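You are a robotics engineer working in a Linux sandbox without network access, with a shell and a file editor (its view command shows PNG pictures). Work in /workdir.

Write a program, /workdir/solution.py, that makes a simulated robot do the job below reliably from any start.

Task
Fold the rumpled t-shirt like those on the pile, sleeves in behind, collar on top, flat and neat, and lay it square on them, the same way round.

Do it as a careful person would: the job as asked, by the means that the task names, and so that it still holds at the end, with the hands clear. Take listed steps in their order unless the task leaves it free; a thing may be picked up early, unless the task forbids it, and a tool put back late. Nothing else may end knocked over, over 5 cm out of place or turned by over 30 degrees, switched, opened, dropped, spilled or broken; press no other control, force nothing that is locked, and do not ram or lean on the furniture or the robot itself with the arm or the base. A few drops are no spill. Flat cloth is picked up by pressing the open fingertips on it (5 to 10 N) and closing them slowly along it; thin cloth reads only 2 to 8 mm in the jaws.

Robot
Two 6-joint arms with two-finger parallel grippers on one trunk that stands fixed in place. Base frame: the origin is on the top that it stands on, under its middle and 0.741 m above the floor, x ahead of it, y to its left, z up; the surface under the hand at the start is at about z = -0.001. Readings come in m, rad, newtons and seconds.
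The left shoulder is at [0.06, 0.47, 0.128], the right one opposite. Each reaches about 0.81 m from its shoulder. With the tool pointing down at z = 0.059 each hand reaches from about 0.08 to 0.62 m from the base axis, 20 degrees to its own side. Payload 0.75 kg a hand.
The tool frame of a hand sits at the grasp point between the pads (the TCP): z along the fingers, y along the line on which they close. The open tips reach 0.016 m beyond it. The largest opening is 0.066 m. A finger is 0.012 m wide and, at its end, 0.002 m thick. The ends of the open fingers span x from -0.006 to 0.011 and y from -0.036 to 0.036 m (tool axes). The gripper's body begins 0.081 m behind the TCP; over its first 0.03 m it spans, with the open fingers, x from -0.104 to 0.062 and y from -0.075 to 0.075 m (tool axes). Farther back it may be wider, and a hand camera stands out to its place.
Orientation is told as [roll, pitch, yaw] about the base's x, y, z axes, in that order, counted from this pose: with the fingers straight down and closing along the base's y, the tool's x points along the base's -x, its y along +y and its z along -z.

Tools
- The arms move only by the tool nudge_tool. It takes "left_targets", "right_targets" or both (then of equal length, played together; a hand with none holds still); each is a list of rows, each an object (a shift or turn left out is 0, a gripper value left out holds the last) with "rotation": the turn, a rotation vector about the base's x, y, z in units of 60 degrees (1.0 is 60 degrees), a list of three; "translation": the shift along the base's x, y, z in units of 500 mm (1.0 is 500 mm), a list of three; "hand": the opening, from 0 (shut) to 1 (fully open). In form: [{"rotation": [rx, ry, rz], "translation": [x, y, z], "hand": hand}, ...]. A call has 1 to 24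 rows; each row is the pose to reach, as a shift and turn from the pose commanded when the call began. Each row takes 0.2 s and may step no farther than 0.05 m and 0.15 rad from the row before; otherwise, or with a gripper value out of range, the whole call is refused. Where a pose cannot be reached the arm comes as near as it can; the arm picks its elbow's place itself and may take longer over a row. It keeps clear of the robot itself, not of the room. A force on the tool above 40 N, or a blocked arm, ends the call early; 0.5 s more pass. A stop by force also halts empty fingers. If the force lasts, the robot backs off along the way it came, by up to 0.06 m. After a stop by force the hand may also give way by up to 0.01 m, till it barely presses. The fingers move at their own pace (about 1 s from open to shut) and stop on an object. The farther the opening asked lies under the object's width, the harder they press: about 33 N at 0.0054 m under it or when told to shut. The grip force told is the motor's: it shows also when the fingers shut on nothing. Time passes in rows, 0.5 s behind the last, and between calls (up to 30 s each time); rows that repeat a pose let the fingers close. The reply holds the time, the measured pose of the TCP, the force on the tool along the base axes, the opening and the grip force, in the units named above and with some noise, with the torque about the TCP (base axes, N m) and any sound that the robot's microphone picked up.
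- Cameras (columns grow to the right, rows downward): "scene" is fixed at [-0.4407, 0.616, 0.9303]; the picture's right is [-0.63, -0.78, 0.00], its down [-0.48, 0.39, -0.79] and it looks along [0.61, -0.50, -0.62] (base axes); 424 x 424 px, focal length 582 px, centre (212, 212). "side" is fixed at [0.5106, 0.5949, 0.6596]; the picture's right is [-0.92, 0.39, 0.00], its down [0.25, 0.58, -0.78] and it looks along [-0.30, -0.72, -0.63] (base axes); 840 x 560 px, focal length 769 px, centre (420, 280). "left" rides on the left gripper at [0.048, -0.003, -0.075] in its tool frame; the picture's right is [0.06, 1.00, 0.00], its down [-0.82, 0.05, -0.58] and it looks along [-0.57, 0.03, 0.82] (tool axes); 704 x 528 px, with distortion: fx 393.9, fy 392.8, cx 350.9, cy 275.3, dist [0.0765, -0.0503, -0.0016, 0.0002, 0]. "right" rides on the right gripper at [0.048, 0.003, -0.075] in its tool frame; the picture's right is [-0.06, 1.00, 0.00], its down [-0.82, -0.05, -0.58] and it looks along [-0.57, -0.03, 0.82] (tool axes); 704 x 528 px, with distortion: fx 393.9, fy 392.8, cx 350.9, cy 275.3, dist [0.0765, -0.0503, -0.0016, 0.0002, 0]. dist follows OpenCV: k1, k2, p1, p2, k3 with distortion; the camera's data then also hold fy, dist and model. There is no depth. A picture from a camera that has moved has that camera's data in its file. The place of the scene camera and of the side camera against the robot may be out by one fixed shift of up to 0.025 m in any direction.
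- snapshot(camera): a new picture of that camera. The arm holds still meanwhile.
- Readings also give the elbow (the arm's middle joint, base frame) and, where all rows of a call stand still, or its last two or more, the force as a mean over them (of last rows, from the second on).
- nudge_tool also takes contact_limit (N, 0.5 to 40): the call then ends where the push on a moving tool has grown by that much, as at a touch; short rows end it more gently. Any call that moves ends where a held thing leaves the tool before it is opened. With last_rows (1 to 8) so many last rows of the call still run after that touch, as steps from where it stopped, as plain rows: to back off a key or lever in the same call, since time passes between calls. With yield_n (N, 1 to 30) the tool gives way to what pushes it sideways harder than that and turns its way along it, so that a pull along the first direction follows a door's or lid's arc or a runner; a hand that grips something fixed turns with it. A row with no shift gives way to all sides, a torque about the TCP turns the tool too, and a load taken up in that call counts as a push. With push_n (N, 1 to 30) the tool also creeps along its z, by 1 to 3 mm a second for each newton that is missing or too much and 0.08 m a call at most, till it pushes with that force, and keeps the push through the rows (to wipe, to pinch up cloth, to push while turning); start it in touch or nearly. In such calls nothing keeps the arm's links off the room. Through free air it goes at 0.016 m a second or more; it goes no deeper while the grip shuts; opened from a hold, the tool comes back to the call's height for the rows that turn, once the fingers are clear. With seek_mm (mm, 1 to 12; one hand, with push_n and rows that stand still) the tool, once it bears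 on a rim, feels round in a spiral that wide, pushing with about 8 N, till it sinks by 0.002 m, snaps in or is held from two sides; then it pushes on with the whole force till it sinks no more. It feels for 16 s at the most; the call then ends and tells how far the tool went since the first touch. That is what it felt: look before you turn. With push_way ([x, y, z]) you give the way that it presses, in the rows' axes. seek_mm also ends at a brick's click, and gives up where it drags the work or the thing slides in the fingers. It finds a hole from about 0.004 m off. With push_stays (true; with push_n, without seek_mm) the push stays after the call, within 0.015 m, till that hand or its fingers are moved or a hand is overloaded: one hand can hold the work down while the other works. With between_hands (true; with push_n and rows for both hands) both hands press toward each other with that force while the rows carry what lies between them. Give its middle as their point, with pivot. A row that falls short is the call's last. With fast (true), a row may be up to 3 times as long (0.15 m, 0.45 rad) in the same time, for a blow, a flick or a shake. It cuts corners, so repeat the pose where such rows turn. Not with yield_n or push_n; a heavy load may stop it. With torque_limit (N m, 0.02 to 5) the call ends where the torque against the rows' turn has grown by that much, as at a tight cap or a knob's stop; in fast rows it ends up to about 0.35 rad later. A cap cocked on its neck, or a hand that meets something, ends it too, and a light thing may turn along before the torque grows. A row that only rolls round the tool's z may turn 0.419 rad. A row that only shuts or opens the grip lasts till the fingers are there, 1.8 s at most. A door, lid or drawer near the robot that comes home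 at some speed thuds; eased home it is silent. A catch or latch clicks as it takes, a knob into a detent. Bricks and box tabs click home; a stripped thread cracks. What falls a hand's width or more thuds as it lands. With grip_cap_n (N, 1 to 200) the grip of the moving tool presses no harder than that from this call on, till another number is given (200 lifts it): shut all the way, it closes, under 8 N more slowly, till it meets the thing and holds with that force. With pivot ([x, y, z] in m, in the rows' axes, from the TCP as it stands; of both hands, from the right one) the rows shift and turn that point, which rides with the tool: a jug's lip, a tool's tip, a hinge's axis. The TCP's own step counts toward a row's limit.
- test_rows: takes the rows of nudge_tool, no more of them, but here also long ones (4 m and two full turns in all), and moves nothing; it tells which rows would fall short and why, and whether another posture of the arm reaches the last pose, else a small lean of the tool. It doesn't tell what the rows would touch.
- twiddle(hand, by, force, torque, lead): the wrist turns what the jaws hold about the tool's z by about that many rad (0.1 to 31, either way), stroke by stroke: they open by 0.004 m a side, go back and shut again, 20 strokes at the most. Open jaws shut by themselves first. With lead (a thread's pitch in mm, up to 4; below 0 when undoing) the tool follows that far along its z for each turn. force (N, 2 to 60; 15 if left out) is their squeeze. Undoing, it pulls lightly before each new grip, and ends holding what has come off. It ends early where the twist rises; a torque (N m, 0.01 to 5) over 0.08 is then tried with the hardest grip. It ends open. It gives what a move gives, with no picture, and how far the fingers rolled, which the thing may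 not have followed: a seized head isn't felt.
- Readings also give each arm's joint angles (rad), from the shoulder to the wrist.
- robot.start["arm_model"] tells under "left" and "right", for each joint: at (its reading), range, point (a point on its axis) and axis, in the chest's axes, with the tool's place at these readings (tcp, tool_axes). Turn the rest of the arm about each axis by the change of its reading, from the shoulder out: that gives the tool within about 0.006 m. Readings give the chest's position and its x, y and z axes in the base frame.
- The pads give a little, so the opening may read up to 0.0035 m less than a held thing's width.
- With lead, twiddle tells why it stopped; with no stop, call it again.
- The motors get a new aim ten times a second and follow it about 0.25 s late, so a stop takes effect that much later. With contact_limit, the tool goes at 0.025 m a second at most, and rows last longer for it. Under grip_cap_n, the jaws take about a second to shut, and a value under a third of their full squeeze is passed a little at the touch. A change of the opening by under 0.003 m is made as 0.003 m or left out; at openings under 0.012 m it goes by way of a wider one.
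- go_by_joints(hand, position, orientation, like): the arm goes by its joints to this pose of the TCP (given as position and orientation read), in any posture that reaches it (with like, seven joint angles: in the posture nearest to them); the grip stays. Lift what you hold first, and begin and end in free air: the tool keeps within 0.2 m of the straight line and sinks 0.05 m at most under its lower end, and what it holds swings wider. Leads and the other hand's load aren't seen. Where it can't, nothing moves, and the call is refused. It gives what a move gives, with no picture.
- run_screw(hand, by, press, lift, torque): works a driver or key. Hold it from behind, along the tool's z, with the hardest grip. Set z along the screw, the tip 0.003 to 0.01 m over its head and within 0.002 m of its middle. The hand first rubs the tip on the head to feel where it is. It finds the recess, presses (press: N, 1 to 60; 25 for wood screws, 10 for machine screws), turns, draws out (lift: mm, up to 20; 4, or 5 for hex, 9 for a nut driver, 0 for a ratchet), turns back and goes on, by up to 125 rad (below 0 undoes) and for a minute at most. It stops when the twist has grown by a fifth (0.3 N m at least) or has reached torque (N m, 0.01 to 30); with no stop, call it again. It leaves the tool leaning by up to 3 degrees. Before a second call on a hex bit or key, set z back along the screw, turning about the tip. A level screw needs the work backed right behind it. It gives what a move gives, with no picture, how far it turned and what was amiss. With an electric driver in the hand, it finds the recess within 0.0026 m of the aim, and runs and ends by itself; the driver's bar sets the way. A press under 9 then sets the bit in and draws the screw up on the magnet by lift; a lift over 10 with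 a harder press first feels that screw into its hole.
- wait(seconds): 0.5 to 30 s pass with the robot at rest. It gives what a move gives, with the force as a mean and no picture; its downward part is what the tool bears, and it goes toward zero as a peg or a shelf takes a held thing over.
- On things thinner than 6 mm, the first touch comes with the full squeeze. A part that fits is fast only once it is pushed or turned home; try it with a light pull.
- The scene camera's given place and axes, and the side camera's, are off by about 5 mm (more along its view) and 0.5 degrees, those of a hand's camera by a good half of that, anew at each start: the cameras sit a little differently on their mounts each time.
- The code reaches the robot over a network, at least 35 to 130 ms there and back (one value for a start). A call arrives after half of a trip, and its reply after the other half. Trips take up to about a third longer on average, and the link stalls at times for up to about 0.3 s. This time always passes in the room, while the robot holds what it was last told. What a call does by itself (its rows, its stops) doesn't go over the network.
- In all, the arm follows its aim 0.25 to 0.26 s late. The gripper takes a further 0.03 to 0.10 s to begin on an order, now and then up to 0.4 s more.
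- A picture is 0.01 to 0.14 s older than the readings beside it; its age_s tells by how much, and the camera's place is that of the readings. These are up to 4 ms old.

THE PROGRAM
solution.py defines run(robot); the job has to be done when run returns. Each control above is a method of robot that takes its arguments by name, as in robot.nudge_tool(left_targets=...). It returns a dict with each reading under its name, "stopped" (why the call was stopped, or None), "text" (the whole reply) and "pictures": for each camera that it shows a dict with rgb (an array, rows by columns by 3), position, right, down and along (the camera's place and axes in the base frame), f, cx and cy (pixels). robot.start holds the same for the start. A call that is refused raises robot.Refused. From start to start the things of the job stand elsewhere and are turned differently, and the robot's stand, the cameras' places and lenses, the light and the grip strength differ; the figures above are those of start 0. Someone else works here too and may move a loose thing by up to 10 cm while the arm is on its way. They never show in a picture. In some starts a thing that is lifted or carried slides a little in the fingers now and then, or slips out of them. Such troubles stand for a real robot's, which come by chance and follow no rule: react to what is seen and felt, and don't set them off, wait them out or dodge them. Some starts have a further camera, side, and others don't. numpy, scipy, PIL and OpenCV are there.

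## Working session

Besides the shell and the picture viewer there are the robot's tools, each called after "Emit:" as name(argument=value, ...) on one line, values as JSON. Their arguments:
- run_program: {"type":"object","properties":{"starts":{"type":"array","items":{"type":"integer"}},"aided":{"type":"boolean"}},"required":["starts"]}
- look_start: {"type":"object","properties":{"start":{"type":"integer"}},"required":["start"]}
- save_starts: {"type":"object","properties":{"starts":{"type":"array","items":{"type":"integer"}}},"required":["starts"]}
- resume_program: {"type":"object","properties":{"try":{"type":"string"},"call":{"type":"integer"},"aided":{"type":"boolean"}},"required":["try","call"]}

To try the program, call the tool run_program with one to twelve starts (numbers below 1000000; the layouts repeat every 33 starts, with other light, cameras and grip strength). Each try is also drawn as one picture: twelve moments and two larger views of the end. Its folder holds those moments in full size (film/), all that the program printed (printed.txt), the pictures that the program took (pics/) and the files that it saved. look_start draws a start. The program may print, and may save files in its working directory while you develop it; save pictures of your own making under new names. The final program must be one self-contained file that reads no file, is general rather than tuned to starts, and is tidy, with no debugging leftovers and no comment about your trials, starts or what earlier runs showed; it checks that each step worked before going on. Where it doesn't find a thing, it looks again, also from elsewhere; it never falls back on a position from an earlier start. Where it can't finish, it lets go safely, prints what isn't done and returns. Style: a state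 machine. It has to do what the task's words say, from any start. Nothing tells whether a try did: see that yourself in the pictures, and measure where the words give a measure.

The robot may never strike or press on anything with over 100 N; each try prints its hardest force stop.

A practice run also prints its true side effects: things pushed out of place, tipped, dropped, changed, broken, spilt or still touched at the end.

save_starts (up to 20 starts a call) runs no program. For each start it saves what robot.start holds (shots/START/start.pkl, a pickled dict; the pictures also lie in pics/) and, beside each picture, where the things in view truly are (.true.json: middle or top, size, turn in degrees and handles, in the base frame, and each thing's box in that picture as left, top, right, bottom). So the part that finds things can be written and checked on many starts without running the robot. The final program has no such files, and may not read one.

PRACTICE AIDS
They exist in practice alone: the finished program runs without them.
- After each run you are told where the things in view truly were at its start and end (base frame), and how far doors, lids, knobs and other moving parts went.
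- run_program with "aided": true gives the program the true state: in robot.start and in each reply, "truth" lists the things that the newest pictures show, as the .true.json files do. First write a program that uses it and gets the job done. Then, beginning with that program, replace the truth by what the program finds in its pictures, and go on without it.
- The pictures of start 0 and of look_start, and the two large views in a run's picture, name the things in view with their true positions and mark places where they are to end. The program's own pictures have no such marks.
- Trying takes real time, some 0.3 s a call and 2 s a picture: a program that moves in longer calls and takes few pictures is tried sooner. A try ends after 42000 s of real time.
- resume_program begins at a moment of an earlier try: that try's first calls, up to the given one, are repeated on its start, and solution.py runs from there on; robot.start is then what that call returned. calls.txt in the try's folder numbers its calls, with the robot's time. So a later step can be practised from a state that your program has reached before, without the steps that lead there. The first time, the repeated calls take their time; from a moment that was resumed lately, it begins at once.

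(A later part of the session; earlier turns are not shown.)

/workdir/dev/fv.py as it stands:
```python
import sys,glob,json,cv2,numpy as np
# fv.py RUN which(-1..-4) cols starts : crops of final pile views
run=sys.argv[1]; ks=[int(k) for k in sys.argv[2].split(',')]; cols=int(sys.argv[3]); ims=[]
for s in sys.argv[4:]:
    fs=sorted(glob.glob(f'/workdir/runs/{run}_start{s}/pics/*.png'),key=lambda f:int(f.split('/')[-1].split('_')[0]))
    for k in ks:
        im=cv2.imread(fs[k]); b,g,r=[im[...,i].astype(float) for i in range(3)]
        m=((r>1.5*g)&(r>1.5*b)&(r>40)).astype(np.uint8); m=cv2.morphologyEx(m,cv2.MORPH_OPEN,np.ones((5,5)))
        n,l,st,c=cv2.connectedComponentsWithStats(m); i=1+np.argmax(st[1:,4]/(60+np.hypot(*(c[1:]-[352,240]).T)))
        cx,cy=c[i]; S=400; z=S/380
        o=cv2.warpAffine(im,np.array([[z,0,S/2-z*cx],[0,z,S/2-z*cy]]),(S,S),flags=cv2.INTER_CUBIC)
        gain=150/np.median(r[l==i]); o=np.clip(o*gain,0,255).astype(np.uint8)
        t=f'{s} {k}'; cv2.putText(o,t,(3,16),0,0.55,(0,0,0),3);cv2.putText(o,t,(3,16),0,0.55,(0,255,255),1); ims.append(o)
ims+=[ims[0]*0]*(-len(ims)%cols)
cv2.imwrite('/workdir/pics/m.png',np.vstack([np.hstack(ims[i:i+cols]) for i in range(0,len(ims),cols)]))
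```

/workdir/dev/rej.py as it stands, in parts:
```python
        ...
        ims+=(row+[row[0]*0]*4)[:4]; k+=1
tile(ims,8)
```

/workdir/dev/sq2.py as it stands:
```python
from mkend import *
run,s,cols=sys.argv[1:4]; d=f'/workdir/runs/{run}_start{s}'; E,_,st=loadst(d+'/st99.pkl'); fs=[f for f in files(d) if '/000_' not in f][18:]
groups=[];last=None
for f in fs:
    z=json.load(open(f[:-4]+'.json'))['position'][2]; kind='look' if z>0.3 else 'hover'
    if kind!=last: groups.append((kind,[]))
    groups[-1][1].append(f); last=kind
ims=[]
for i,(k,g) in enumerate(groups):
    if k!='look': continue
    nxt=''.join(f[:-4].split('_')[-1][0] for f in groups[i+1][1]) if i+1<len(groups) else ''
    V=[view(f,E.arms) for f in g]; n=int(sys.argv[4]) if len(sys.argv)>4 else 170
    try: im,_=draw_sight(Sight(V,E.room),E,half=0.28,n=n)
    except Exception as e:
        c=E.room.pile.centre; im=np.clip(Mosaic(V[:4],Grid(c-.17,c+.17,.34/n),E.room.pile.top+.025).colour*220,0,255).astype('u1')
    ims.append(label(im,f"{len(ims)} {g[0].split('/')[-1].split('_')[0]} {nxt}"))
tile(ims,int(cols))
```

Emit:
run_program(starts=[105061,296995,500964,485473,164066,290792,397851,266269,539557,607627,623210,477728])

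```text
start 105061: the program ran to its end; ended at 1596 s after 804 calls; force stops 0; side effects: none; picture: runs/098_start105061/film.png
truly, at the start (base frame, m): red t-shirt middle [0.241, 0.08, 0.012], its own corners (two of the hem, then the upper outer ends) [[0.205, 0.038, -0.007], [0.242, 0.087, -0.008], [0.296, 0.038, -0.009], [0.152, 0.166, -0.008]], the middle of its top edge [0.267, 0.132, -0.008], 22% lying open; folded red t-shirt middle [0.131, -0.26, 0.021], turned -108.0 degrees; folded red t-shirt middle [0.14, -0.257, 0.0], turned -110.0 degrees
truly, at the end (base frame, m): red t-shirt middle [0.118, -0.258, 0.043], its own corners (two of the hem, then the upper outer ends) [[0.215, -0.23, 0.051], [0.176, -0.312, 0.043], [0.119, -0.281, 0.033], [0.169, -0.282, 0.047]], the middle of its top edge [0.234, -0.299, 0.034], 28% lying open; folded red t-shirt middle [0.128, -0.265, 0.021], turned -107.0 degrees; folded red t-shirt middle [0.138, -0.262, 0.0], turned -109.0 degrees
Done in 33 moves: the t-shirt is within 0.8 cm of the pile's size and 0.7 cm of its edges, its collar 0.1 cm from the middle.

start 296995: the program ran to its end; ended at 585 s after 298 calls; force stops 0; side effects: none; picture: runs/098_start296995/film.png
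truly, at the start (base frame, m): red t-shirt middle [0.245, 0.22, 0.015], its own corners (two of the hem, then the upper outer ends) [[0.197, 0.192, -0.004], [0.248, 0.226, -0.005], [0.283, 0.161, -0.006], [0.19, 0.33, -0.006]], the middle of its top edge [0.287, 0.259, -0.005], 22% lying open; folded red t-shirt middle [0.246, -0.245, 0.024], turned -105.0 degrees; folded red t-shirt middle [0.256, -0.249, 0.003], turned -108.0 degrees
truly, at the end (base frame, m): red t-shirt middle [0.227, -0.244, 0.046], its own corners (two of the hem, then the upper outer ends) [[0.327, -0.204, 0.048], [0.286, -0.298, 0.039], [0.207, -0.269, 0.038], [0.285, -0.172, 0.035]], the middle of its top edge [0.354, -0.267, 0.036], 31% lying open; folded red t-shirt middle [0.246, -0.245, 0.024], turned -105.0 degrees; folded red t-shirt middle [0.256, -0.249, 0.003], turned -108.0 degrees
Done in 10 moves: the t-shirt is within 1.3 cm of the pile's size and 1.5 cm of its edges, its collar 0.0 cm from the middle.

start 500964: the program ran to its end; ended at 792 s after 409 calls; force stops 0; side effects: none; picture: runs/098_start500964/film.png
truly, at the start (base frame, m): red t-shirt middle [0.182, 0.011, 0.016], its own corners (two of the hem, then the upper outer ends) [[0.133, -0.015, -0.003], [0.186, 0.017, -0.004], [0.217, -0.049, -0.005], [0.133, 0.124, -0.004]], the middle of its top edge [0.226, 0.048, -0.004], 22% lying open; folded red t-shirt middle [0.257, -0.228, 0.026], turned -89.0 degrees; folded red t-shirt middle [0.269, -0.221, 0.004], turned -91.0 degrees
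truly, at the end (base frame, m): red t-shirt middle [0.24, -0.226, 0.048], its own corners (two of the hem, then the upper outer ends) [[0.317, -0.198, 0.053], [0.312, -0.273, 0.049], [0.267, -0.191, 0.061], [0.251, -0.202, 0.04]], the middle of its top edge [0.369, -0.236, 0.038], 27% lying open; folded red t-shirt middle [0.257, -0.228, 0.026], turned -89.0 degrees; folded red t-shirt middle [0.269, -0.221, 0.004], turned -91.0 degrees
Done in 15 moves: the t-shirt is within 1.0 cm of the pile's size and 0.7 cm of its edges, its collar 1.0 cm from the middle.

start 485473: the program ran to its end; ended at 486 s after 250 calls; force stops 0; side effects: none; picture: runs/098_start485473/film.png
truly, at the start (base frame, m): red t-shirt middle [0.188, 0.238, 0.015], its own corners (two of the hem, then the upper outer ends) [[0.138, 0.214, -0.004], [0.192, 0.244, -0.005], [0.222, 0.177, -0.006], [0.142, 0.352, -0.006]], the middle of its top edge [0.233, 0.274, -0.005], 22% lying open; folded red t-shirt middle [0.206, -0.17, 0.024], turned -62.0 degrees; folded red t-shirt middle [0.211, -0.165, 0.003], turned -64.0 degrees
truly, at the end (base frame, m): red t-shirt middle [0.189, -0.174, 0.045], its own corners (two of the hem, then the upper outer ends) [[0.244, -0.093, 0.044], [0.265, -0.181, 0.047], [0.187, -0.185, 0.038], [0.182, -0.116, 0.035]], the middle of its top edge [0.3, -0.116, 0.036], 30% lying open; folded red t-shirt middle [0.206, -0.17, 0.024], turned -62.0 degrees; folded red t-shirt middle [0.211, -0.165, 0.003], turned -64.0 degrees
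Done in 8 moves: the t-shirt is within 1.3 cm of the pile's size and 1.1 cm of its edges, its collar 0.4 cm from the middle.

start 164066: the program ran to its end; ended at 505 s after 269 calls; force stops 0; side effects: none; picture: runs/098_start164066/film.png
truly, at the start (base frame, m): red t-shirt middle [0.258, -0.117, 0.015], its own corners (two of the hem, then the upper outer ends) [[0.312, -0.105, -0.004], [0.253, -0.122, -0.005], [0.239, -0.05, -0.006], [0.277, -0.239, -0.005]], the middle of its top edge [0.206, -0.142, -0.005], 22% lying open; folded red t-shirt middle [0.202, 0.2, 0.025], turned 55.0 degrees; folded red t-shirt middle [0.193, 0.197, 0.003], turned 52.0 degrees
truly, at the end (base frame, m): red t-shirt middle [0.207, 0.192, 0.047], its own corners (two of the hem, then the upper outer ends) [[0.111, 0.21, 0.04], [0.164, 0.268, 0.047], [0.235, 0.235, 0.038], [0.189, 0.196, 0.037]], the middle of its top edge [0.114, 0.269, 0.036], 29% lying open; folded red t-shirt middle [0.202, 0.199, 0.025], turned 55.0 degrees; folded red t-shirt middle [0.193, 0.197, 0.003], turned 52.0 degrees
Done in 9 moves: the t-shirt is within 0.3 cm of the pile's size and 0.5 cm of its edges, its collar 1.1 cm from the middle.

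start 290792: the program ran to its end; ended at 495 s after 253 calls; force stops 0; side effects: none; picture: runs/098_start290792/film.png
truly, at the start (base frame, m): red t-shirt middle [0.089, -0.139, 0.014], its own corners (two of the hem, then the upper outer ends) [[0.144, -0.133, -0.005], [0.083, -0.143, -0.006], [0.077, -0.07, -0.007], [0.095, -0.262, -0.006]], the middle of its top edge [0.035, -0.158, -0.006], 22% lying open; folded red t-shirt middle [0.186, 0.196, 0.023], turned 61.0 degrees; folded red t-shirt middle [0.177, 0.194, 0.002], turned 59.0 degrees
truly, at the end (base frame, m): red t-shirt middle [0.199, 0.178, 0.044], its own corners (two of the hem, then the upper outer ends) [[0.098, 0.178, 0.038], [0.157, 0.252, 0.046], [0.213, 0.231, 0.035], [0.16, 0.197, 0.044]], the middle of its top edge [0.091, 0.239, 0.036], 29% lying open; folded red t-shirt middle [0.186, 0.196, 0.023], turned 62.0 degrees; folded red t-shirt middle [0.176, 0.195, 0.002], turned 59.0 degrees
Done in 8 moves: the t-shirt is within 0.9 cm of the pile's size and 1.5 cm of its edges, its collar 0.3 cm from the middle.

start 397851: the program ran to its end; ended at 577 s after 278 calls; force stops 0; side effects: none; picture: runs/098_start397851/film.png
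truly, at the start (base frame, m): red t-shirt middle [0.182, -0.033, 0.018], its own corners (two of the hem, then the upper outer ends) [[0.231, -0.007, -0.001], [0.179, -0.039, -0.002], [0.146, 0.027, -0.003], [0.232, -0.146, -0.002]], the middle of its top edge [0.138, -0.071, -0.002], 22% lying open; folded red t-shirt middle [0.319, 0.276, 0.027], turned 62.0 degrees; folded red t-shirt middle [0.31, 0.272, 0.006], turned 59.0 degrees
truly, at the end (base frame, m): red t-shirt middle [0.329, 0.272, 0.05], its own corners (two of the hem, then the upper outer ends) [[0.231, 0.279, 0.055], [0.263, 0.302, 0.039], [0.339, 0.308, 0.039], [0.314, 0.317, 0.047]], the middle of its top edge [0.225, 0.34, 0.039], 27% lying open; folded red t-shirt middle [0.32, 0.276, 0.027], turned 62.0 degrees; folded red t-shirt middle [0.31, 0.272, 0.006], turned 59.0 degrees
Done in 9 moves: the t-shirt is within 0.6 cm of the pile's size and 0.5 cm of its edges, its collar 0.7 cm from the middle.

start 266269: the program ran to its end; ended at 493 s after 257 calls; force stops 0; side effects: none; picture: runs/098_start266269/film.png
truly, at the start (base frame, m): red t-shirt middle [0.12, -0.113, 0.02], its own corners (two of the hem, then the upper outer ends) [[0.171, -0.091, 0.001], [0.116, -0.119, 0.0], [0.089, -0.051, -0.001], [0.162, -0.229, -0.001]], the middle of its top edge [0.074, -0.148, 0.0], 22% lying open
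truly, at the end (base frame, m): red t-shirt middle [0.15, 0.163, 0.051], its own corners (two of the hem, then the upper outer ends) [[0.052, 0.136, 0.048], [0.095, 0.237, 0.051], [0.142, 0.199, 0.042], [0.097, 0.176, 0.053]], the middle of its top edge [0.031, 0.197, 0.041], 27% lying open; folded red t-shirt middle [0.141, 0.17, 0.029], turned 75.0 degrees; folded red t-shirt middle [0.131, 0.175, 0.008], turned 72.0 degrees
Done in 8 moves: the t-shirt is within 0.2 cm of the pile's size and 0.4 cm of its edges, its collar 0.6 cm from the middle.

start 539557: the program ran to its end; ended at 509 s after 282 calls; force stops 0; side effects: none; picture: runs/098_start539557/film.png
truly, at the start (base frame, m): red t-shirt middle [0.144, -0.255, 0.014], its own corners (two of the hem, then the upper outer ends) [[0.188, -0.221, -0.005], [0.142, -0.262, -0.007], [0.098, -0.202, -0.007], [0.213, -0.357, -0.007]], the middle of its top edge [0.108, -0.3, -0.006], 22% lying open; folded red t-shirt middle [0.202, 0.177, 0.023], turned 69.0 degrees; folded red t-shirt middle [0.193, 0.172, 0.002], turned 66.0 degrees
truly, at the end (base frame, m): red t-shirt middle [0.211, 0.176, 0.045], its own corners (two of the hem, then the upper outer ends) [[0.109, 0.173, 0.035], [0.161, 0.25, 0.047], [0.214, 0.171, 0.034], [0.203, 0.095, 0.035]], the middle of its top edge [0.094, 0.231, 0.034], 30% lying open; folded red t-shirt middle [0.202, 0.177, 0.023], turned 69.0 degrees; folded red t-shirt middle [0.193, 0.172, 0.002], turned 66.0 degrees
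Done in 10 moves: the t-shirt is within 1.7 cm of the pile's size and 1.0 cm of its edges, its collar 1.5 cm from the middle.

start 607627: the program ran to its end; ended at 627 s after 290 calls; force stops 0; side effects: none; picture: runs/098_start607627/film.png
truly, at the start (base frame, m): red t-shirt middle [0.184, -0.171, 0.018], its own corners (two of the hem, then the upper outer ends) [[0.24, -0.166, -0.001], [0.179, -0.176, -0.002], [0.174, -0.102, -0.003], [0.188, -0.294, -0.002]], the middle of its top edge [0.129, -0.189, -0.002], 22% lying open; cleaner bottle middle [0.494, 0.831, 0.043], turned 83.0 degrees; suede brush middle [0.419, 0.87, 0.013], turned 173.0 degrees
truly, at the end (base frame, m): red t-shirt middle [0.329, 0.054, 0.05], its own corners (two of the hem, then the upper outer ends) [[0.237, 0.011, 0.046], [0.251, 0.114, 0.053], [0.311, 0.06, 0.039], [0.331, -0.012, 0.042]], the middle of its top edge [0.206, 0.06, 0.039], 28% lying open; folded red t-shirt middle [0.316, 0.055, 0.027], turned 84.0 degrees; folded red t-shirt middle [0.306, 0.053, 0.006], turned 82.0 degrees
Done in 9 moves: the t-shirt is within 0.4 cm of the pile's size and 0.2 cm of its edges, its collar 0.1 cm from the middle.

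start 623210: the program ran to its end; ended at 637 s after 323 calls; force stops 0; side effects: none; picture: runs/098_start623210/film.png
truly, at the start (base frame, m): red t-shirt middle [0.214, 0.086, 0.012], its own corners (two of the hem, then the upper outer ends) [[0.159, 0.084, -0.007], [0.22, 0.089, -0.008], [0.22, 0.016, -0.009], [0.22, 0.209, -0.008]], the middle of its top edge [0.27, 0.1, -0.008], 22% lying open; folded red t-shirt middle [0.217, -0.248, 0.022], turned -88.0 degrees; folded red t-shirt middle [0.229, -0.24, 0.0], turned -90.0 degrees
truly, at the end (base frame, m): red t-shirt middle [0.189, -0.25, 0.042], its own corners (two of the hem, then the upper outer ends) [[0.249, -0.257, 0.042], [0.266, -0.287, 0.042], [0.23, -0.229, 0.052], [0.214, -0.178, 0.033]], the middle of its top edge [0.317, -0.262, 0.034], 29% lying open; folded red t-shirt middle [0.218, -0.246, 0.022], turned -89.0 degrees; folded red t-shirt middle [0.231, -0.239, 0.0], turned -91.0 degrees
Done in 11 moves: the t-shirt is within 1.3 cm of the pile's size and 1.5 cm of its edges, its collar 1.2 cm from the middle.

start 477728: the program ran to its end; ended at 557 s after 283 calls; force stops 0; side effects: none; picture: runs/098_start477728/film.png
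truly, at the start (base frame, m): red t-shirt middle [0.178, -0.006, 0.021], its own corners (two of the hem, then the upper outer ends) [[0.234, 0.0, 0.003], [0.173, -0.011, 0.001], [0.167, 0.063, 0.001], [0.183, -0.129, 0.001]], the middle of its top edge [0.124, -0.025, 0.002], 22% lying open; folded red t-shirt middle [0.23, 0.214, 0.031], turned 50.0 degrees; folded red t-shirt middle [0.22, 0.212, 0.01], turned 48.0 degrees
truly, at the end (base frame, m): red t-shirt middle [0.234, 0.209, 0.053], its own corners (two of the hem, then the upper outer ends) [[0.146, 0.242, 0.05], [0.188, 0.286, 0.052], [0.253, 0.238, 0.042], [0.232, 0.212, 0.047]], the middle of its top edge [0.132, 0.281, 0.039], 29% lying open; folded red t-shirt middle [0.232, 0.218, 0.031], turned 48.0 degrees; folded red t-shirt middle [0.222, 0.217, 0.01], turned 45.0 degrees
Done in 9 moves: the t-shirt is within 1.1 cm of the pile's size and 0.9 cm of its edges, its collar 1.1 cm from the middle.
```

```bash
cd /workdir/dev; S="105061 296995 500964 485473 164066 290792 397851 266269 539557 607627 623210 477728"; for s in $S; do echo $s; done | OMP_NUM_THREADS=1 timeout 450 xargs -P 2 -n 1 python3 mkend.py 098 2>&1 | tail -20; python3 fv.py 098 -1 4 $S; cp ../pics/m.png ../pics/fv098.png; python3 hm.py 6 $(for s in $S; do echo ../runs/098_start$s/st99.pkl; done); cp ../pics/m.png ../pics/hm098.png
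```

```text
296995 -0.005 [ 0.249 -0.244] (np.float64(0.5803001826074667), 'it does not lie square on the others') [15.  6. -2. -3.] 24
105061 -0.005 [ 0.131 -0.263] (np.float64(0.52), 'it does not lie flat') [-7.  1. -2.  0.] 34
500964 -0.005 [ 0.252 -0.227] (np.float64(0.45148509801163783), 'it has not the size of the others') [-7. -2. -4.  5.] 32
485473 -0.005 [ 0.205 -0.171] (np.float64(0.5433468976163471), 'it has not the size of the others') [ 3.  4. 11. -2.] 30
164066 -0.005 [0.204 0.203] (np.float64(0.4509573620832841), 'its collar is not in the middle') [-3. -2.  5. -1.] 28
290792 -0.005 [0.194 0.194] (np.float64(0.5893689737285264), 'it does not lie square on the others') [-7.  5. 15. -7.] 26
266269 -0.005 [0.144 0.169] (np.float64(0.52), 'it does not lie flat') [-4. -3.  3.  5.] 34
397851 -0.005 [0.316 0.274] (np.float64(0.52), 'it does not lie flat') [-6. -2. -0.  1.] 34
539557 -0.005 [0.197 0.17 ] (np.float64(0.6602591931251097), 'it has not the size of the others') [10. -5.  7.  5.] 30
607627 -0.005 [0.311 0.05 ] (np.float64(0.6800000000000002), 'it does not lie flat') [0. 1. 1. 1.] 38
623210 -0.005 [ 0.215 -0.246] (np.float64(0.5354900331439251), 'it does not lie square on the others') [ 7. 13. -2. -4.] 26
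477728 -0.005 [0.229 0.215] (np.float64(0.6091301010987538), 'a part of it sticks out') [ 4. -8.  8. -1.] 34
```

View /workdir/pics/fv098.png

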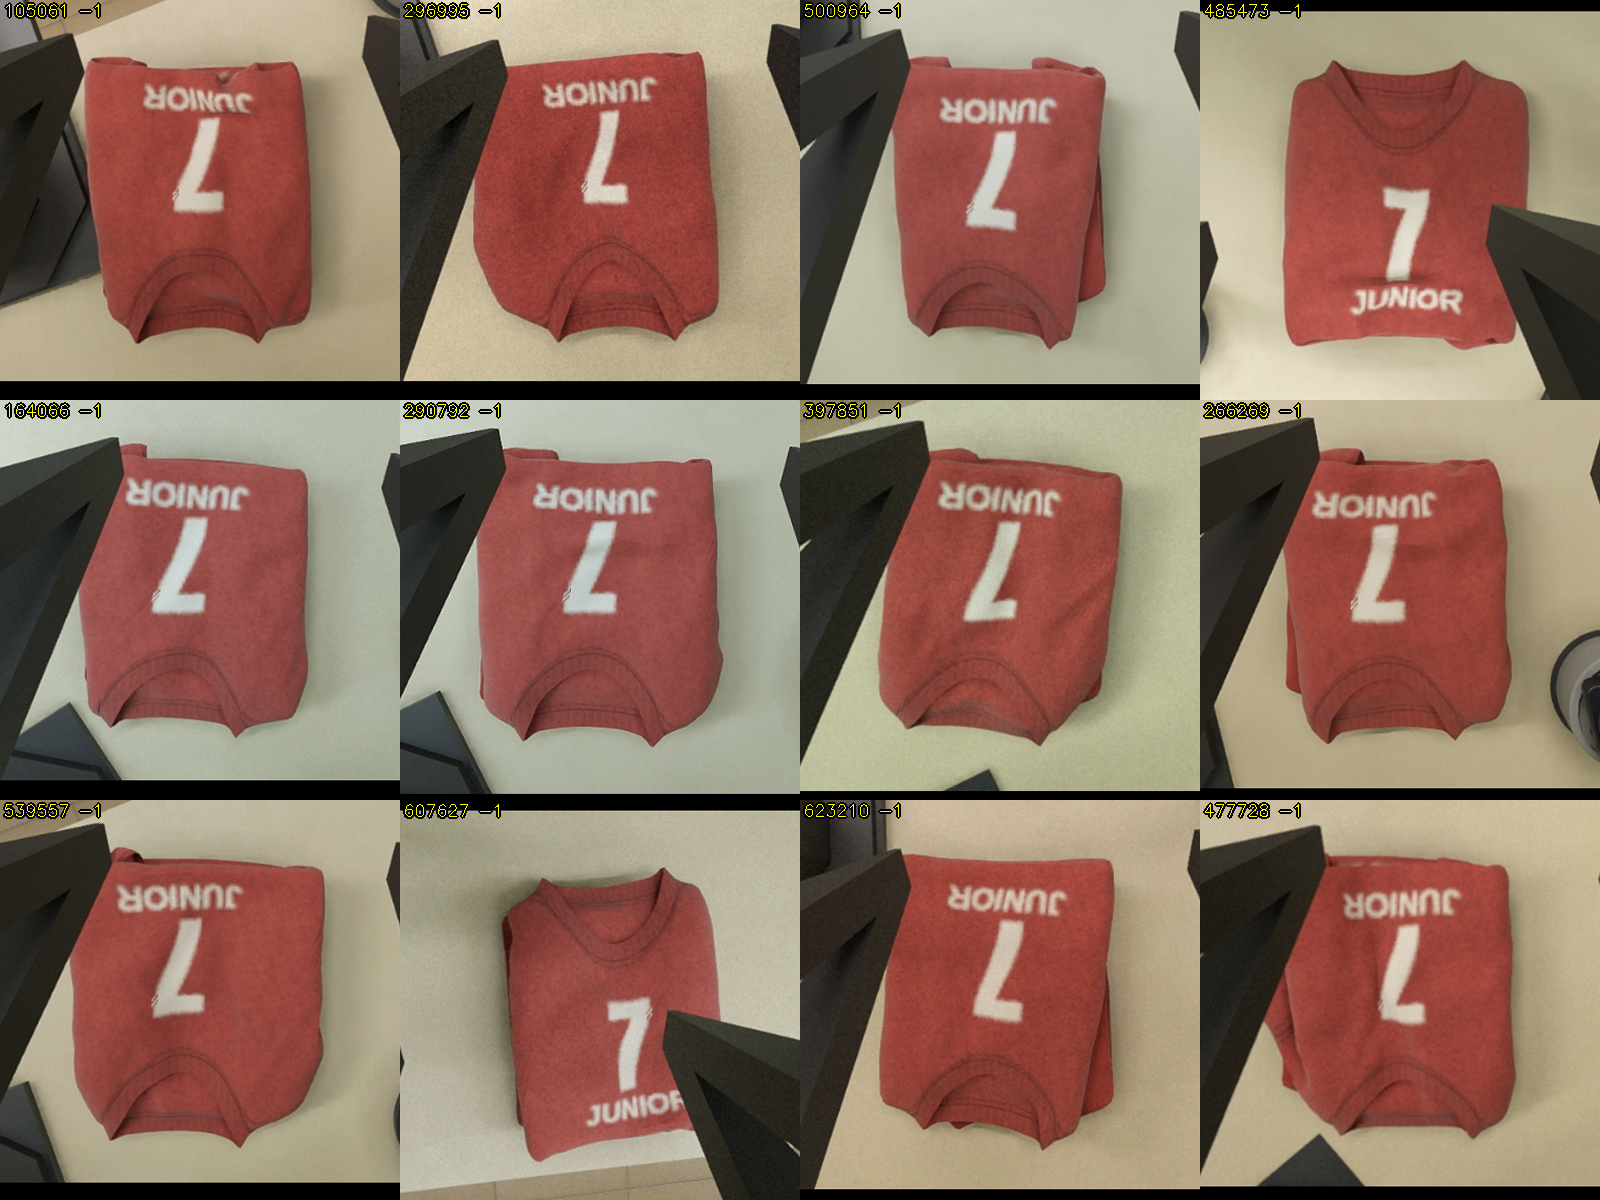

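View /workdir/pics/hm098.png

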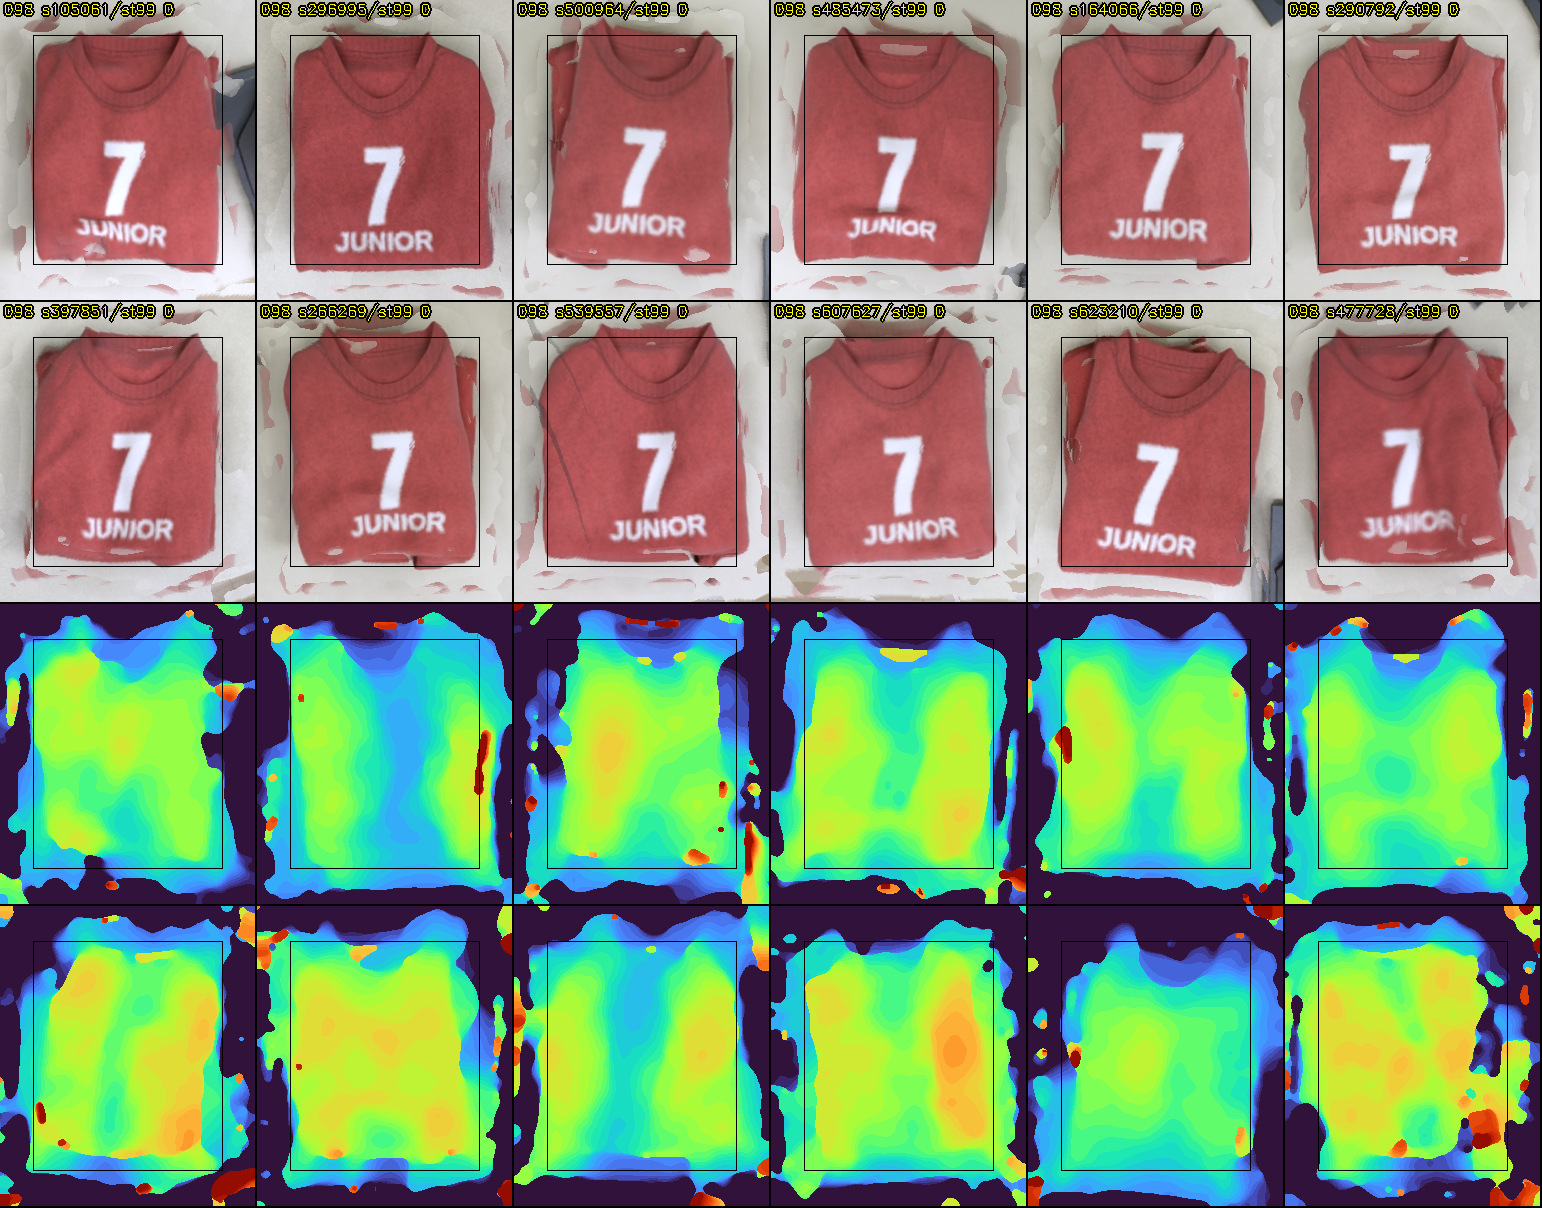

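```bash
cd /workdir/dev && python3 fv.py 098 -1,-2,-3,-4 4 477728 && cp ../pics/m.png ../pics/fv477728.png; for s in 105061 500964 623210 296995 539557; do python3 sq2.py 098 $s 11 140 && cp ../pics/m.png ../pics/sq_$s.png; done; for s in 485473 164066 290792 397851 266269 607627 477728; do python3 sq2.py 098 $s 10 130 && cp ../pics/m.png ../pics/sq_$s.png; done; python3 - <<'E'
import cv2,numpy as np
for n,S in (('a',(105061,500964,623210,296995,539557)),('b',(485473,164066,290792,397851,266269,607627,477728))):
    ims=[cv2.imread(f'/workdir/pics/sq_{s}.png') for s in S]
    W=max(i.shape[1] for i in ims)
    cv2.imwrite(f'/workdir/pics/sq098{n}.png',np.vstack([np.pad(i,((0,6),(0,W-i.shape[1]),(0,0))) for i in ims]))
E
timeout 200 python3 rej.py 098 105061
```

```text
105061 0 294_right.png 1.13 its collar is not in the middle [ 3.  3. 16.  3.] 28 [0.006 0.    0.1   0.019]
105061 0 335_right.png 0.9 it has not the size of the others [13.  6. 10.  2.] 2 [-0.001 -0.002  0.017  0.022]
105061 1 820_right.png 0.6 it does not lie flat [-9.  9. -1.  2.] 3 [ 0.004 -0.004 -0.003 -0.009]
105061 1 858_right.png 0.52 it does not lie flat [-7.  1. -2.  0.] 0 [ 0.003 -0.    -0.012 -0.009]
```

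View /workdir/pics/fv477728.png

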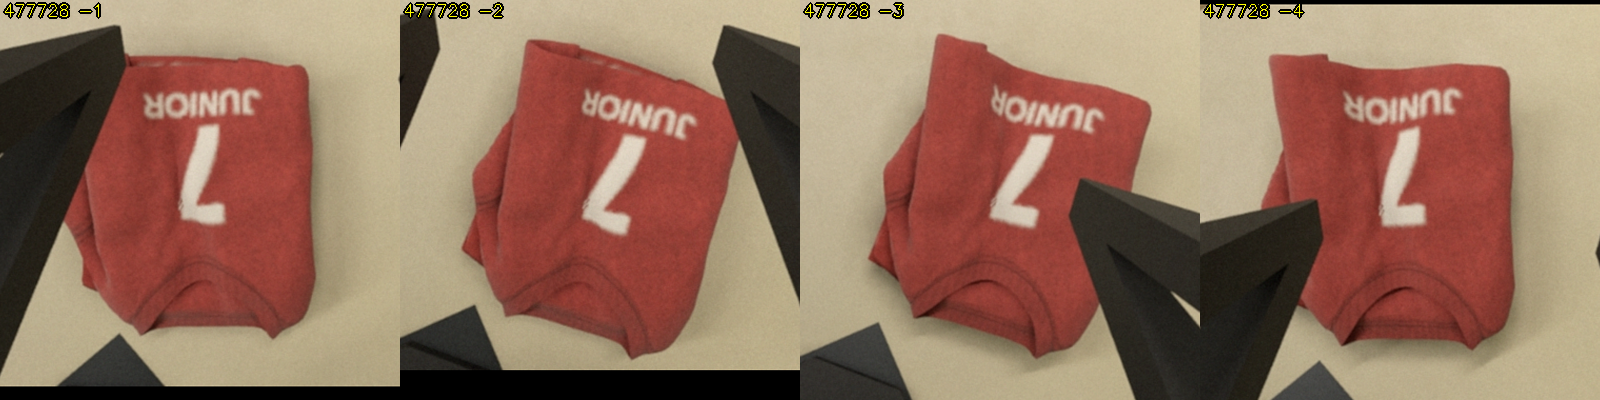

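View /workdir/pics/sq098a.png

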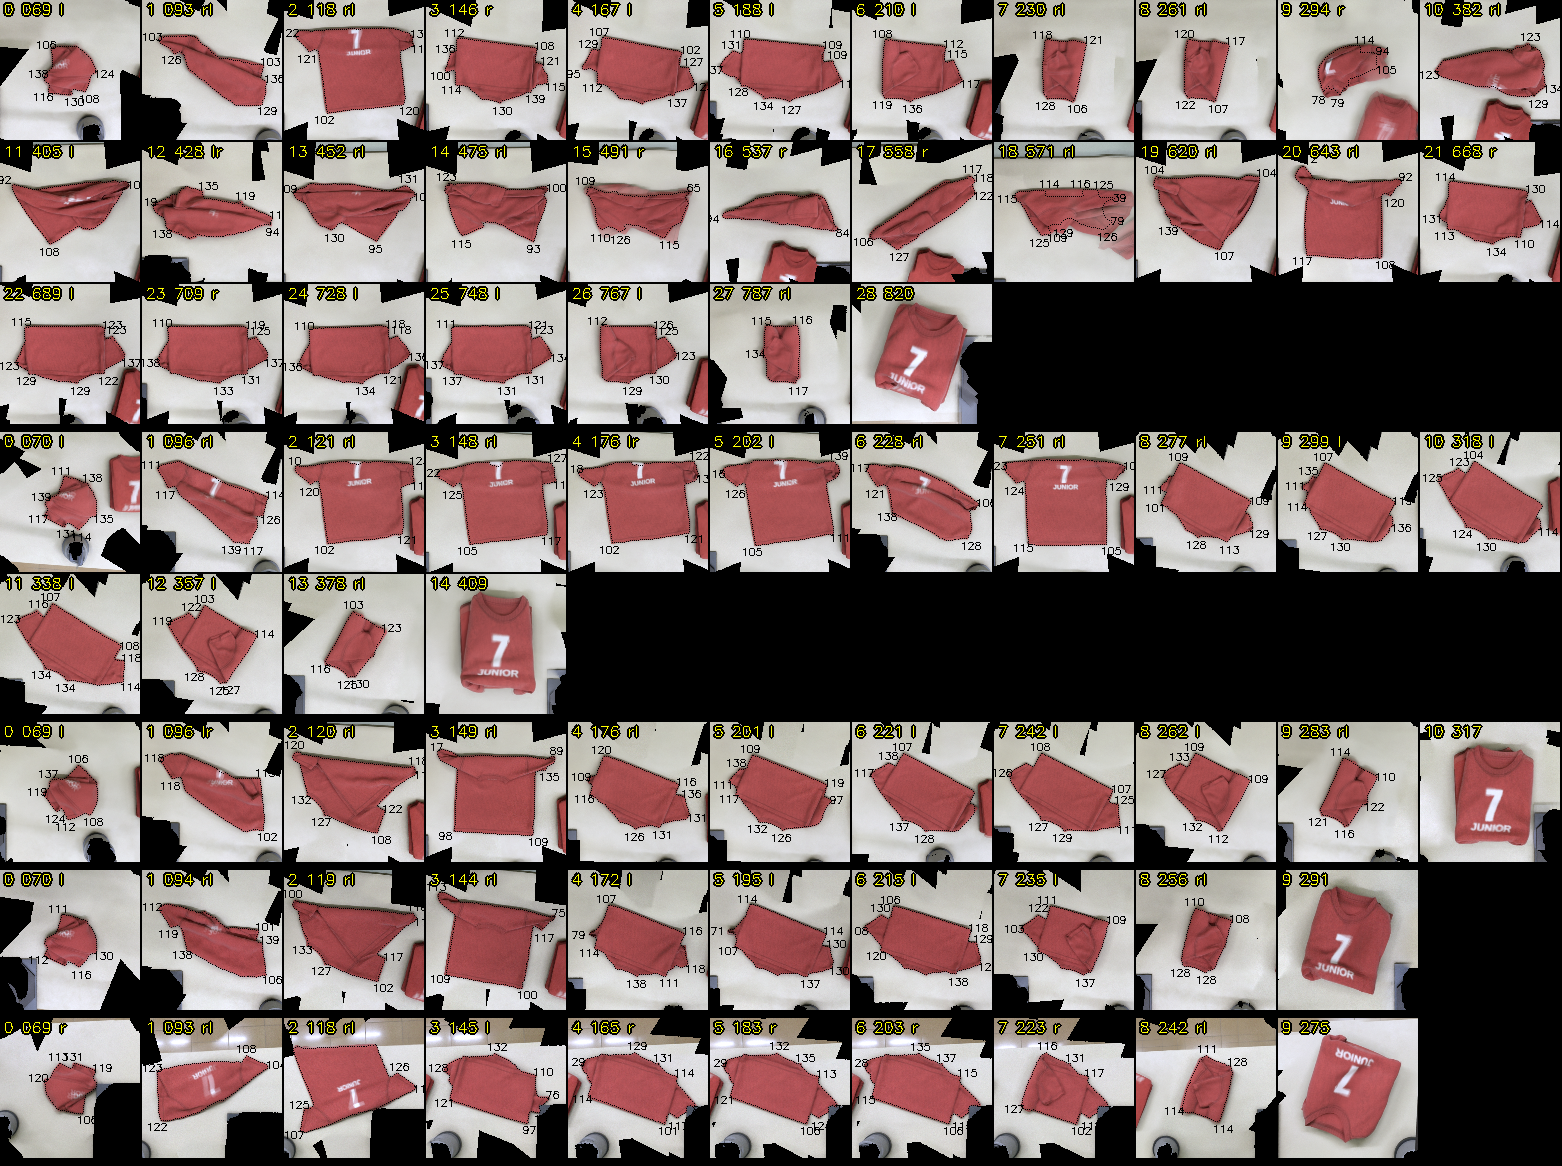

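View /workdir/pics/sq098b.png

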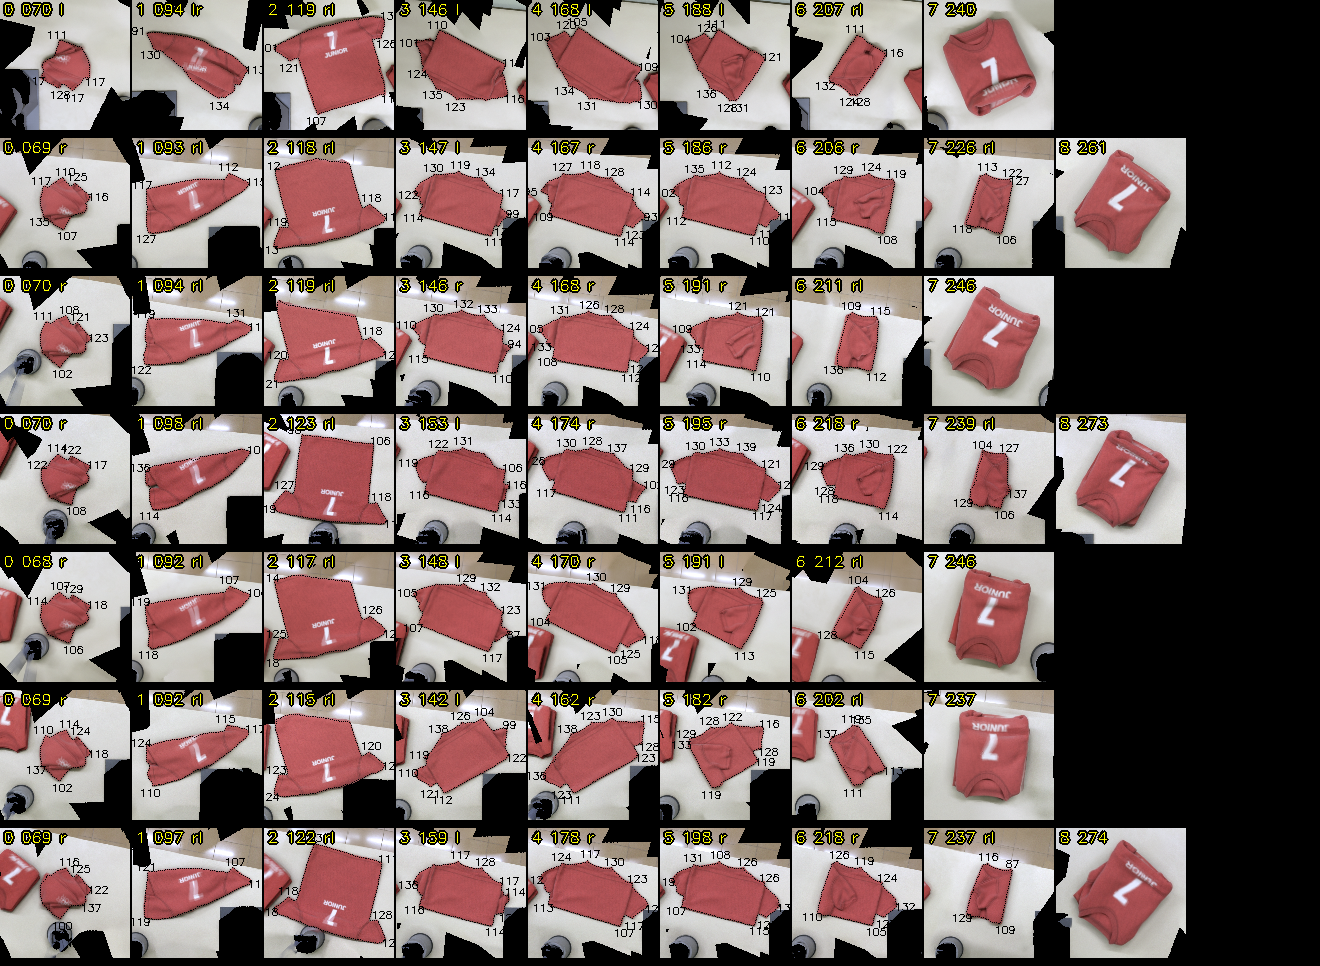

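```bash
cd /workdir
sed -n '/^def side_folding/,/^def stacking/p' solution.py; grep -n "^PACKET_\|^CREASE_SLIP\|^FLAT_SLEEVE\|^ARMPIT\|^MOST_BULGE\|^EDGE_ROUND\|^FLARE\|^LAYING" solution.py; cd dev; sed -i 's/^tile(ims,8)/tile([i for k,i in enumerate(ims) if k%4<3],9)/' rej.py; timeout 560 python3 rej.py 098 105061 296995 500964 485473 164066 290792 397851 266269 539557 607627 623210 477728
```

```text
def side_folding(fold, side, crease, layers):
    """Swing one side over by its sleeve, about the line that is `crease` from the middle."""
    u, v = fold.frame.local(fold.sleeve(side).grip)
    # About half of a sleeve's slack comes out on the way.
    slack = max(FLAT_SLEEVE[0] - ARMPIT[0] - 0.015 - (side * u - fold.width / 2), 0)
    radius, low = side * u - crease + slack / 4, 0.025 + 0.005 * layers
    slant = ((FLAT_SLEEVE[1] - v) / 2 - TAPER) / 2
    track = [(*fold.frame(u, v), 0, 0, 0)] + [
        (*fold.frame(u - side * share * radius, v + share * slant), max(height * radius, low), 0, tilt)
        for share, height, tilt in ((0.28, 0.45, -0.07), (0.7, 0.82, -0.2), (1.2, 0.85, -0.4), (1.7, 0.5, -0.58),
                                    (2, 0, -0.65))]
    track, inward = spaced(track, 0.03), -side * across(fold.frame.up)
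    return twisted(heading(inward), track, 0.4, deeper=np.outer(np.linspace(1, -1, len(track)), inward))


def stacking(start, size, aim, side, bow, spare=0.0):
1126:FLAT_SLEEVE = (0.247, 0.126)
1129:PACKET_WIDTH, PACKET_LENGTH = 0.15, 0.23
1590:LAYING = np.array([(0.0, 1.0), (0.25, 0.87), (0.55, 0.64), (0.8, 0.37), (0.94, 0.14), (1.0, 0.0)])
1594:FLARE = 0.1
1749:CREASE_SLIP = 0.008
105061 0 294_right.png 1.13 its collar is not in the middle [ 3.  3. 16.  3.] 28 [0.006 0.    0.1   0.019]
105061 0 335_right.png 0.9 it has not the size of the others [13.  6. 10.  2.] 2 [-0.001 -0.002  0.017  0.022]
105061 1 820_right.png 0.6 it does not lie flat [-9.  9. -1.  2.] 3 [ 0.004 -0.004 -0.003 -0.009]
105061 1 858_right.png 0.52 it does not lie flat [-7.  1. -2.  0.] 0 [ 0.003 -0.    -0.012 -0.009]
296995 0 291_right.png 0.52 it does not lie flat [-1.  2.  2.  3.] 12 [0.001 0.001 0.05  0.002]
296995 0 332_right.png 0.58 it does not lie square on the others [15.  6. -2. -3.] 0 [-0.008 -0.004  0.038  0.012]
500964 0 409_right.png 0.73 its collar is not in the middle [-2.  2. -6.  3.] -18 [-0.002  0.001 -0.072 -0.008]
500964 0 449_right.png 0.45 it has not the size of the others [-7. -2. -4.  5.] -11 [ 0.002  0.004 -0.056 -0.011]
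485473 0 240_right.png 1.16 it does not lie flat [ 2.  5.  9. -4.] -15 [ 0.003 -0.005 -0.081  0.011]
485473 0 281_right.png 0.54 it has not the size of the others [ 3.  4. 11. -2.] -4 [ 0.004 -0.003 -0.037  0.014]
164066 0 261_left.png 0.67 its collar is not in the middle [-1. -1.  3. -1.] -17 [ 0.002 -0.    -0.085  0.001]
164066 0 302_left.png 0.45 its collar is not in the middle [-3. -2.  5. -1.] -11 [ 0.004  0.001 -0.07   0.002]
290792 0 246_left.png 0.8 a part of it sticks out [ -7.   7.  16. -10.] -4 [ 0.012 -0.008 -0.07   0.009]
290792 0 287_left.png 0.59 it does not lie square on the others [-7.  5. 15. -7.] -3 [ 0.011 -0.006 -0.064  0.008]
397851 0 273_left.png 1.0 it does not lie flat [-6.  3. -4. -0.] -16 [ 0.001 -0.002 -0.076 -0.01 ]
397851 0 314_left.png 0.52 it does not lie flat [-6. -2. -0.  1.] -6 [ 0.003  0.002 -0.041 -0.006]
266269 0 246_left.png 0.76 it does not lie flat [-7. -2.  4.  4.] -6 [ 0.005  0.003 -0.053 -0.003]
266269 0 288_left.png 0.52 it does not lie flat [-4. -3.  3.  5.] -6 [ 0.004  0.004 -0.043 -0.001]
539557 0 275_left.png 0.6 it does not lie flat [ 9. -3.  6.  6.] -11 [-0.001  0.005 -0.042  0.015]
539557 0 316_left.png 0.66 it has not the size of the others [10. -5.  7.  5.] -15 [-0.002  0.005 -0.06   0.017]
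607627 0 237_left.png 1.16 it does not lie flat [-5.  3.  1. -5.] 7 [ 0.003 -0.004  0.019 -0.004]
607627 0 282_left.png 0.68 it does not lie flat [-2.  1.  0.  1.] 1 [ 0.001 -0.    -0.003 -0.002]
607627 0 326_left.png 0.68 it does not lie flat [0. 1. 1. 1.] -1 [ 0.    -0.    -0.005  0.001]
623210 0 317_right.png 0.81 its collar is not in the middle [ 7. 18. -6. -6.] -20 [-0.006 -0.012 -0.064  0.002]
623210 0 358_right.png 0.54 it does not lie square on the others [ 7. 13. -2. -4.] -12 [-0.004 -0.009 -0.037  0.005]
477728 0 274_left.png 0.92 it does not lie flat [ 1. -5.  6. -2.] 8 [0.003 0.001 0.024 0.008]
477728 0 317_left.png 0.61 a part of it sticks out [ 4. -8.  8. -1.] 11 [0.002 0.004 0.041 0.012]
```

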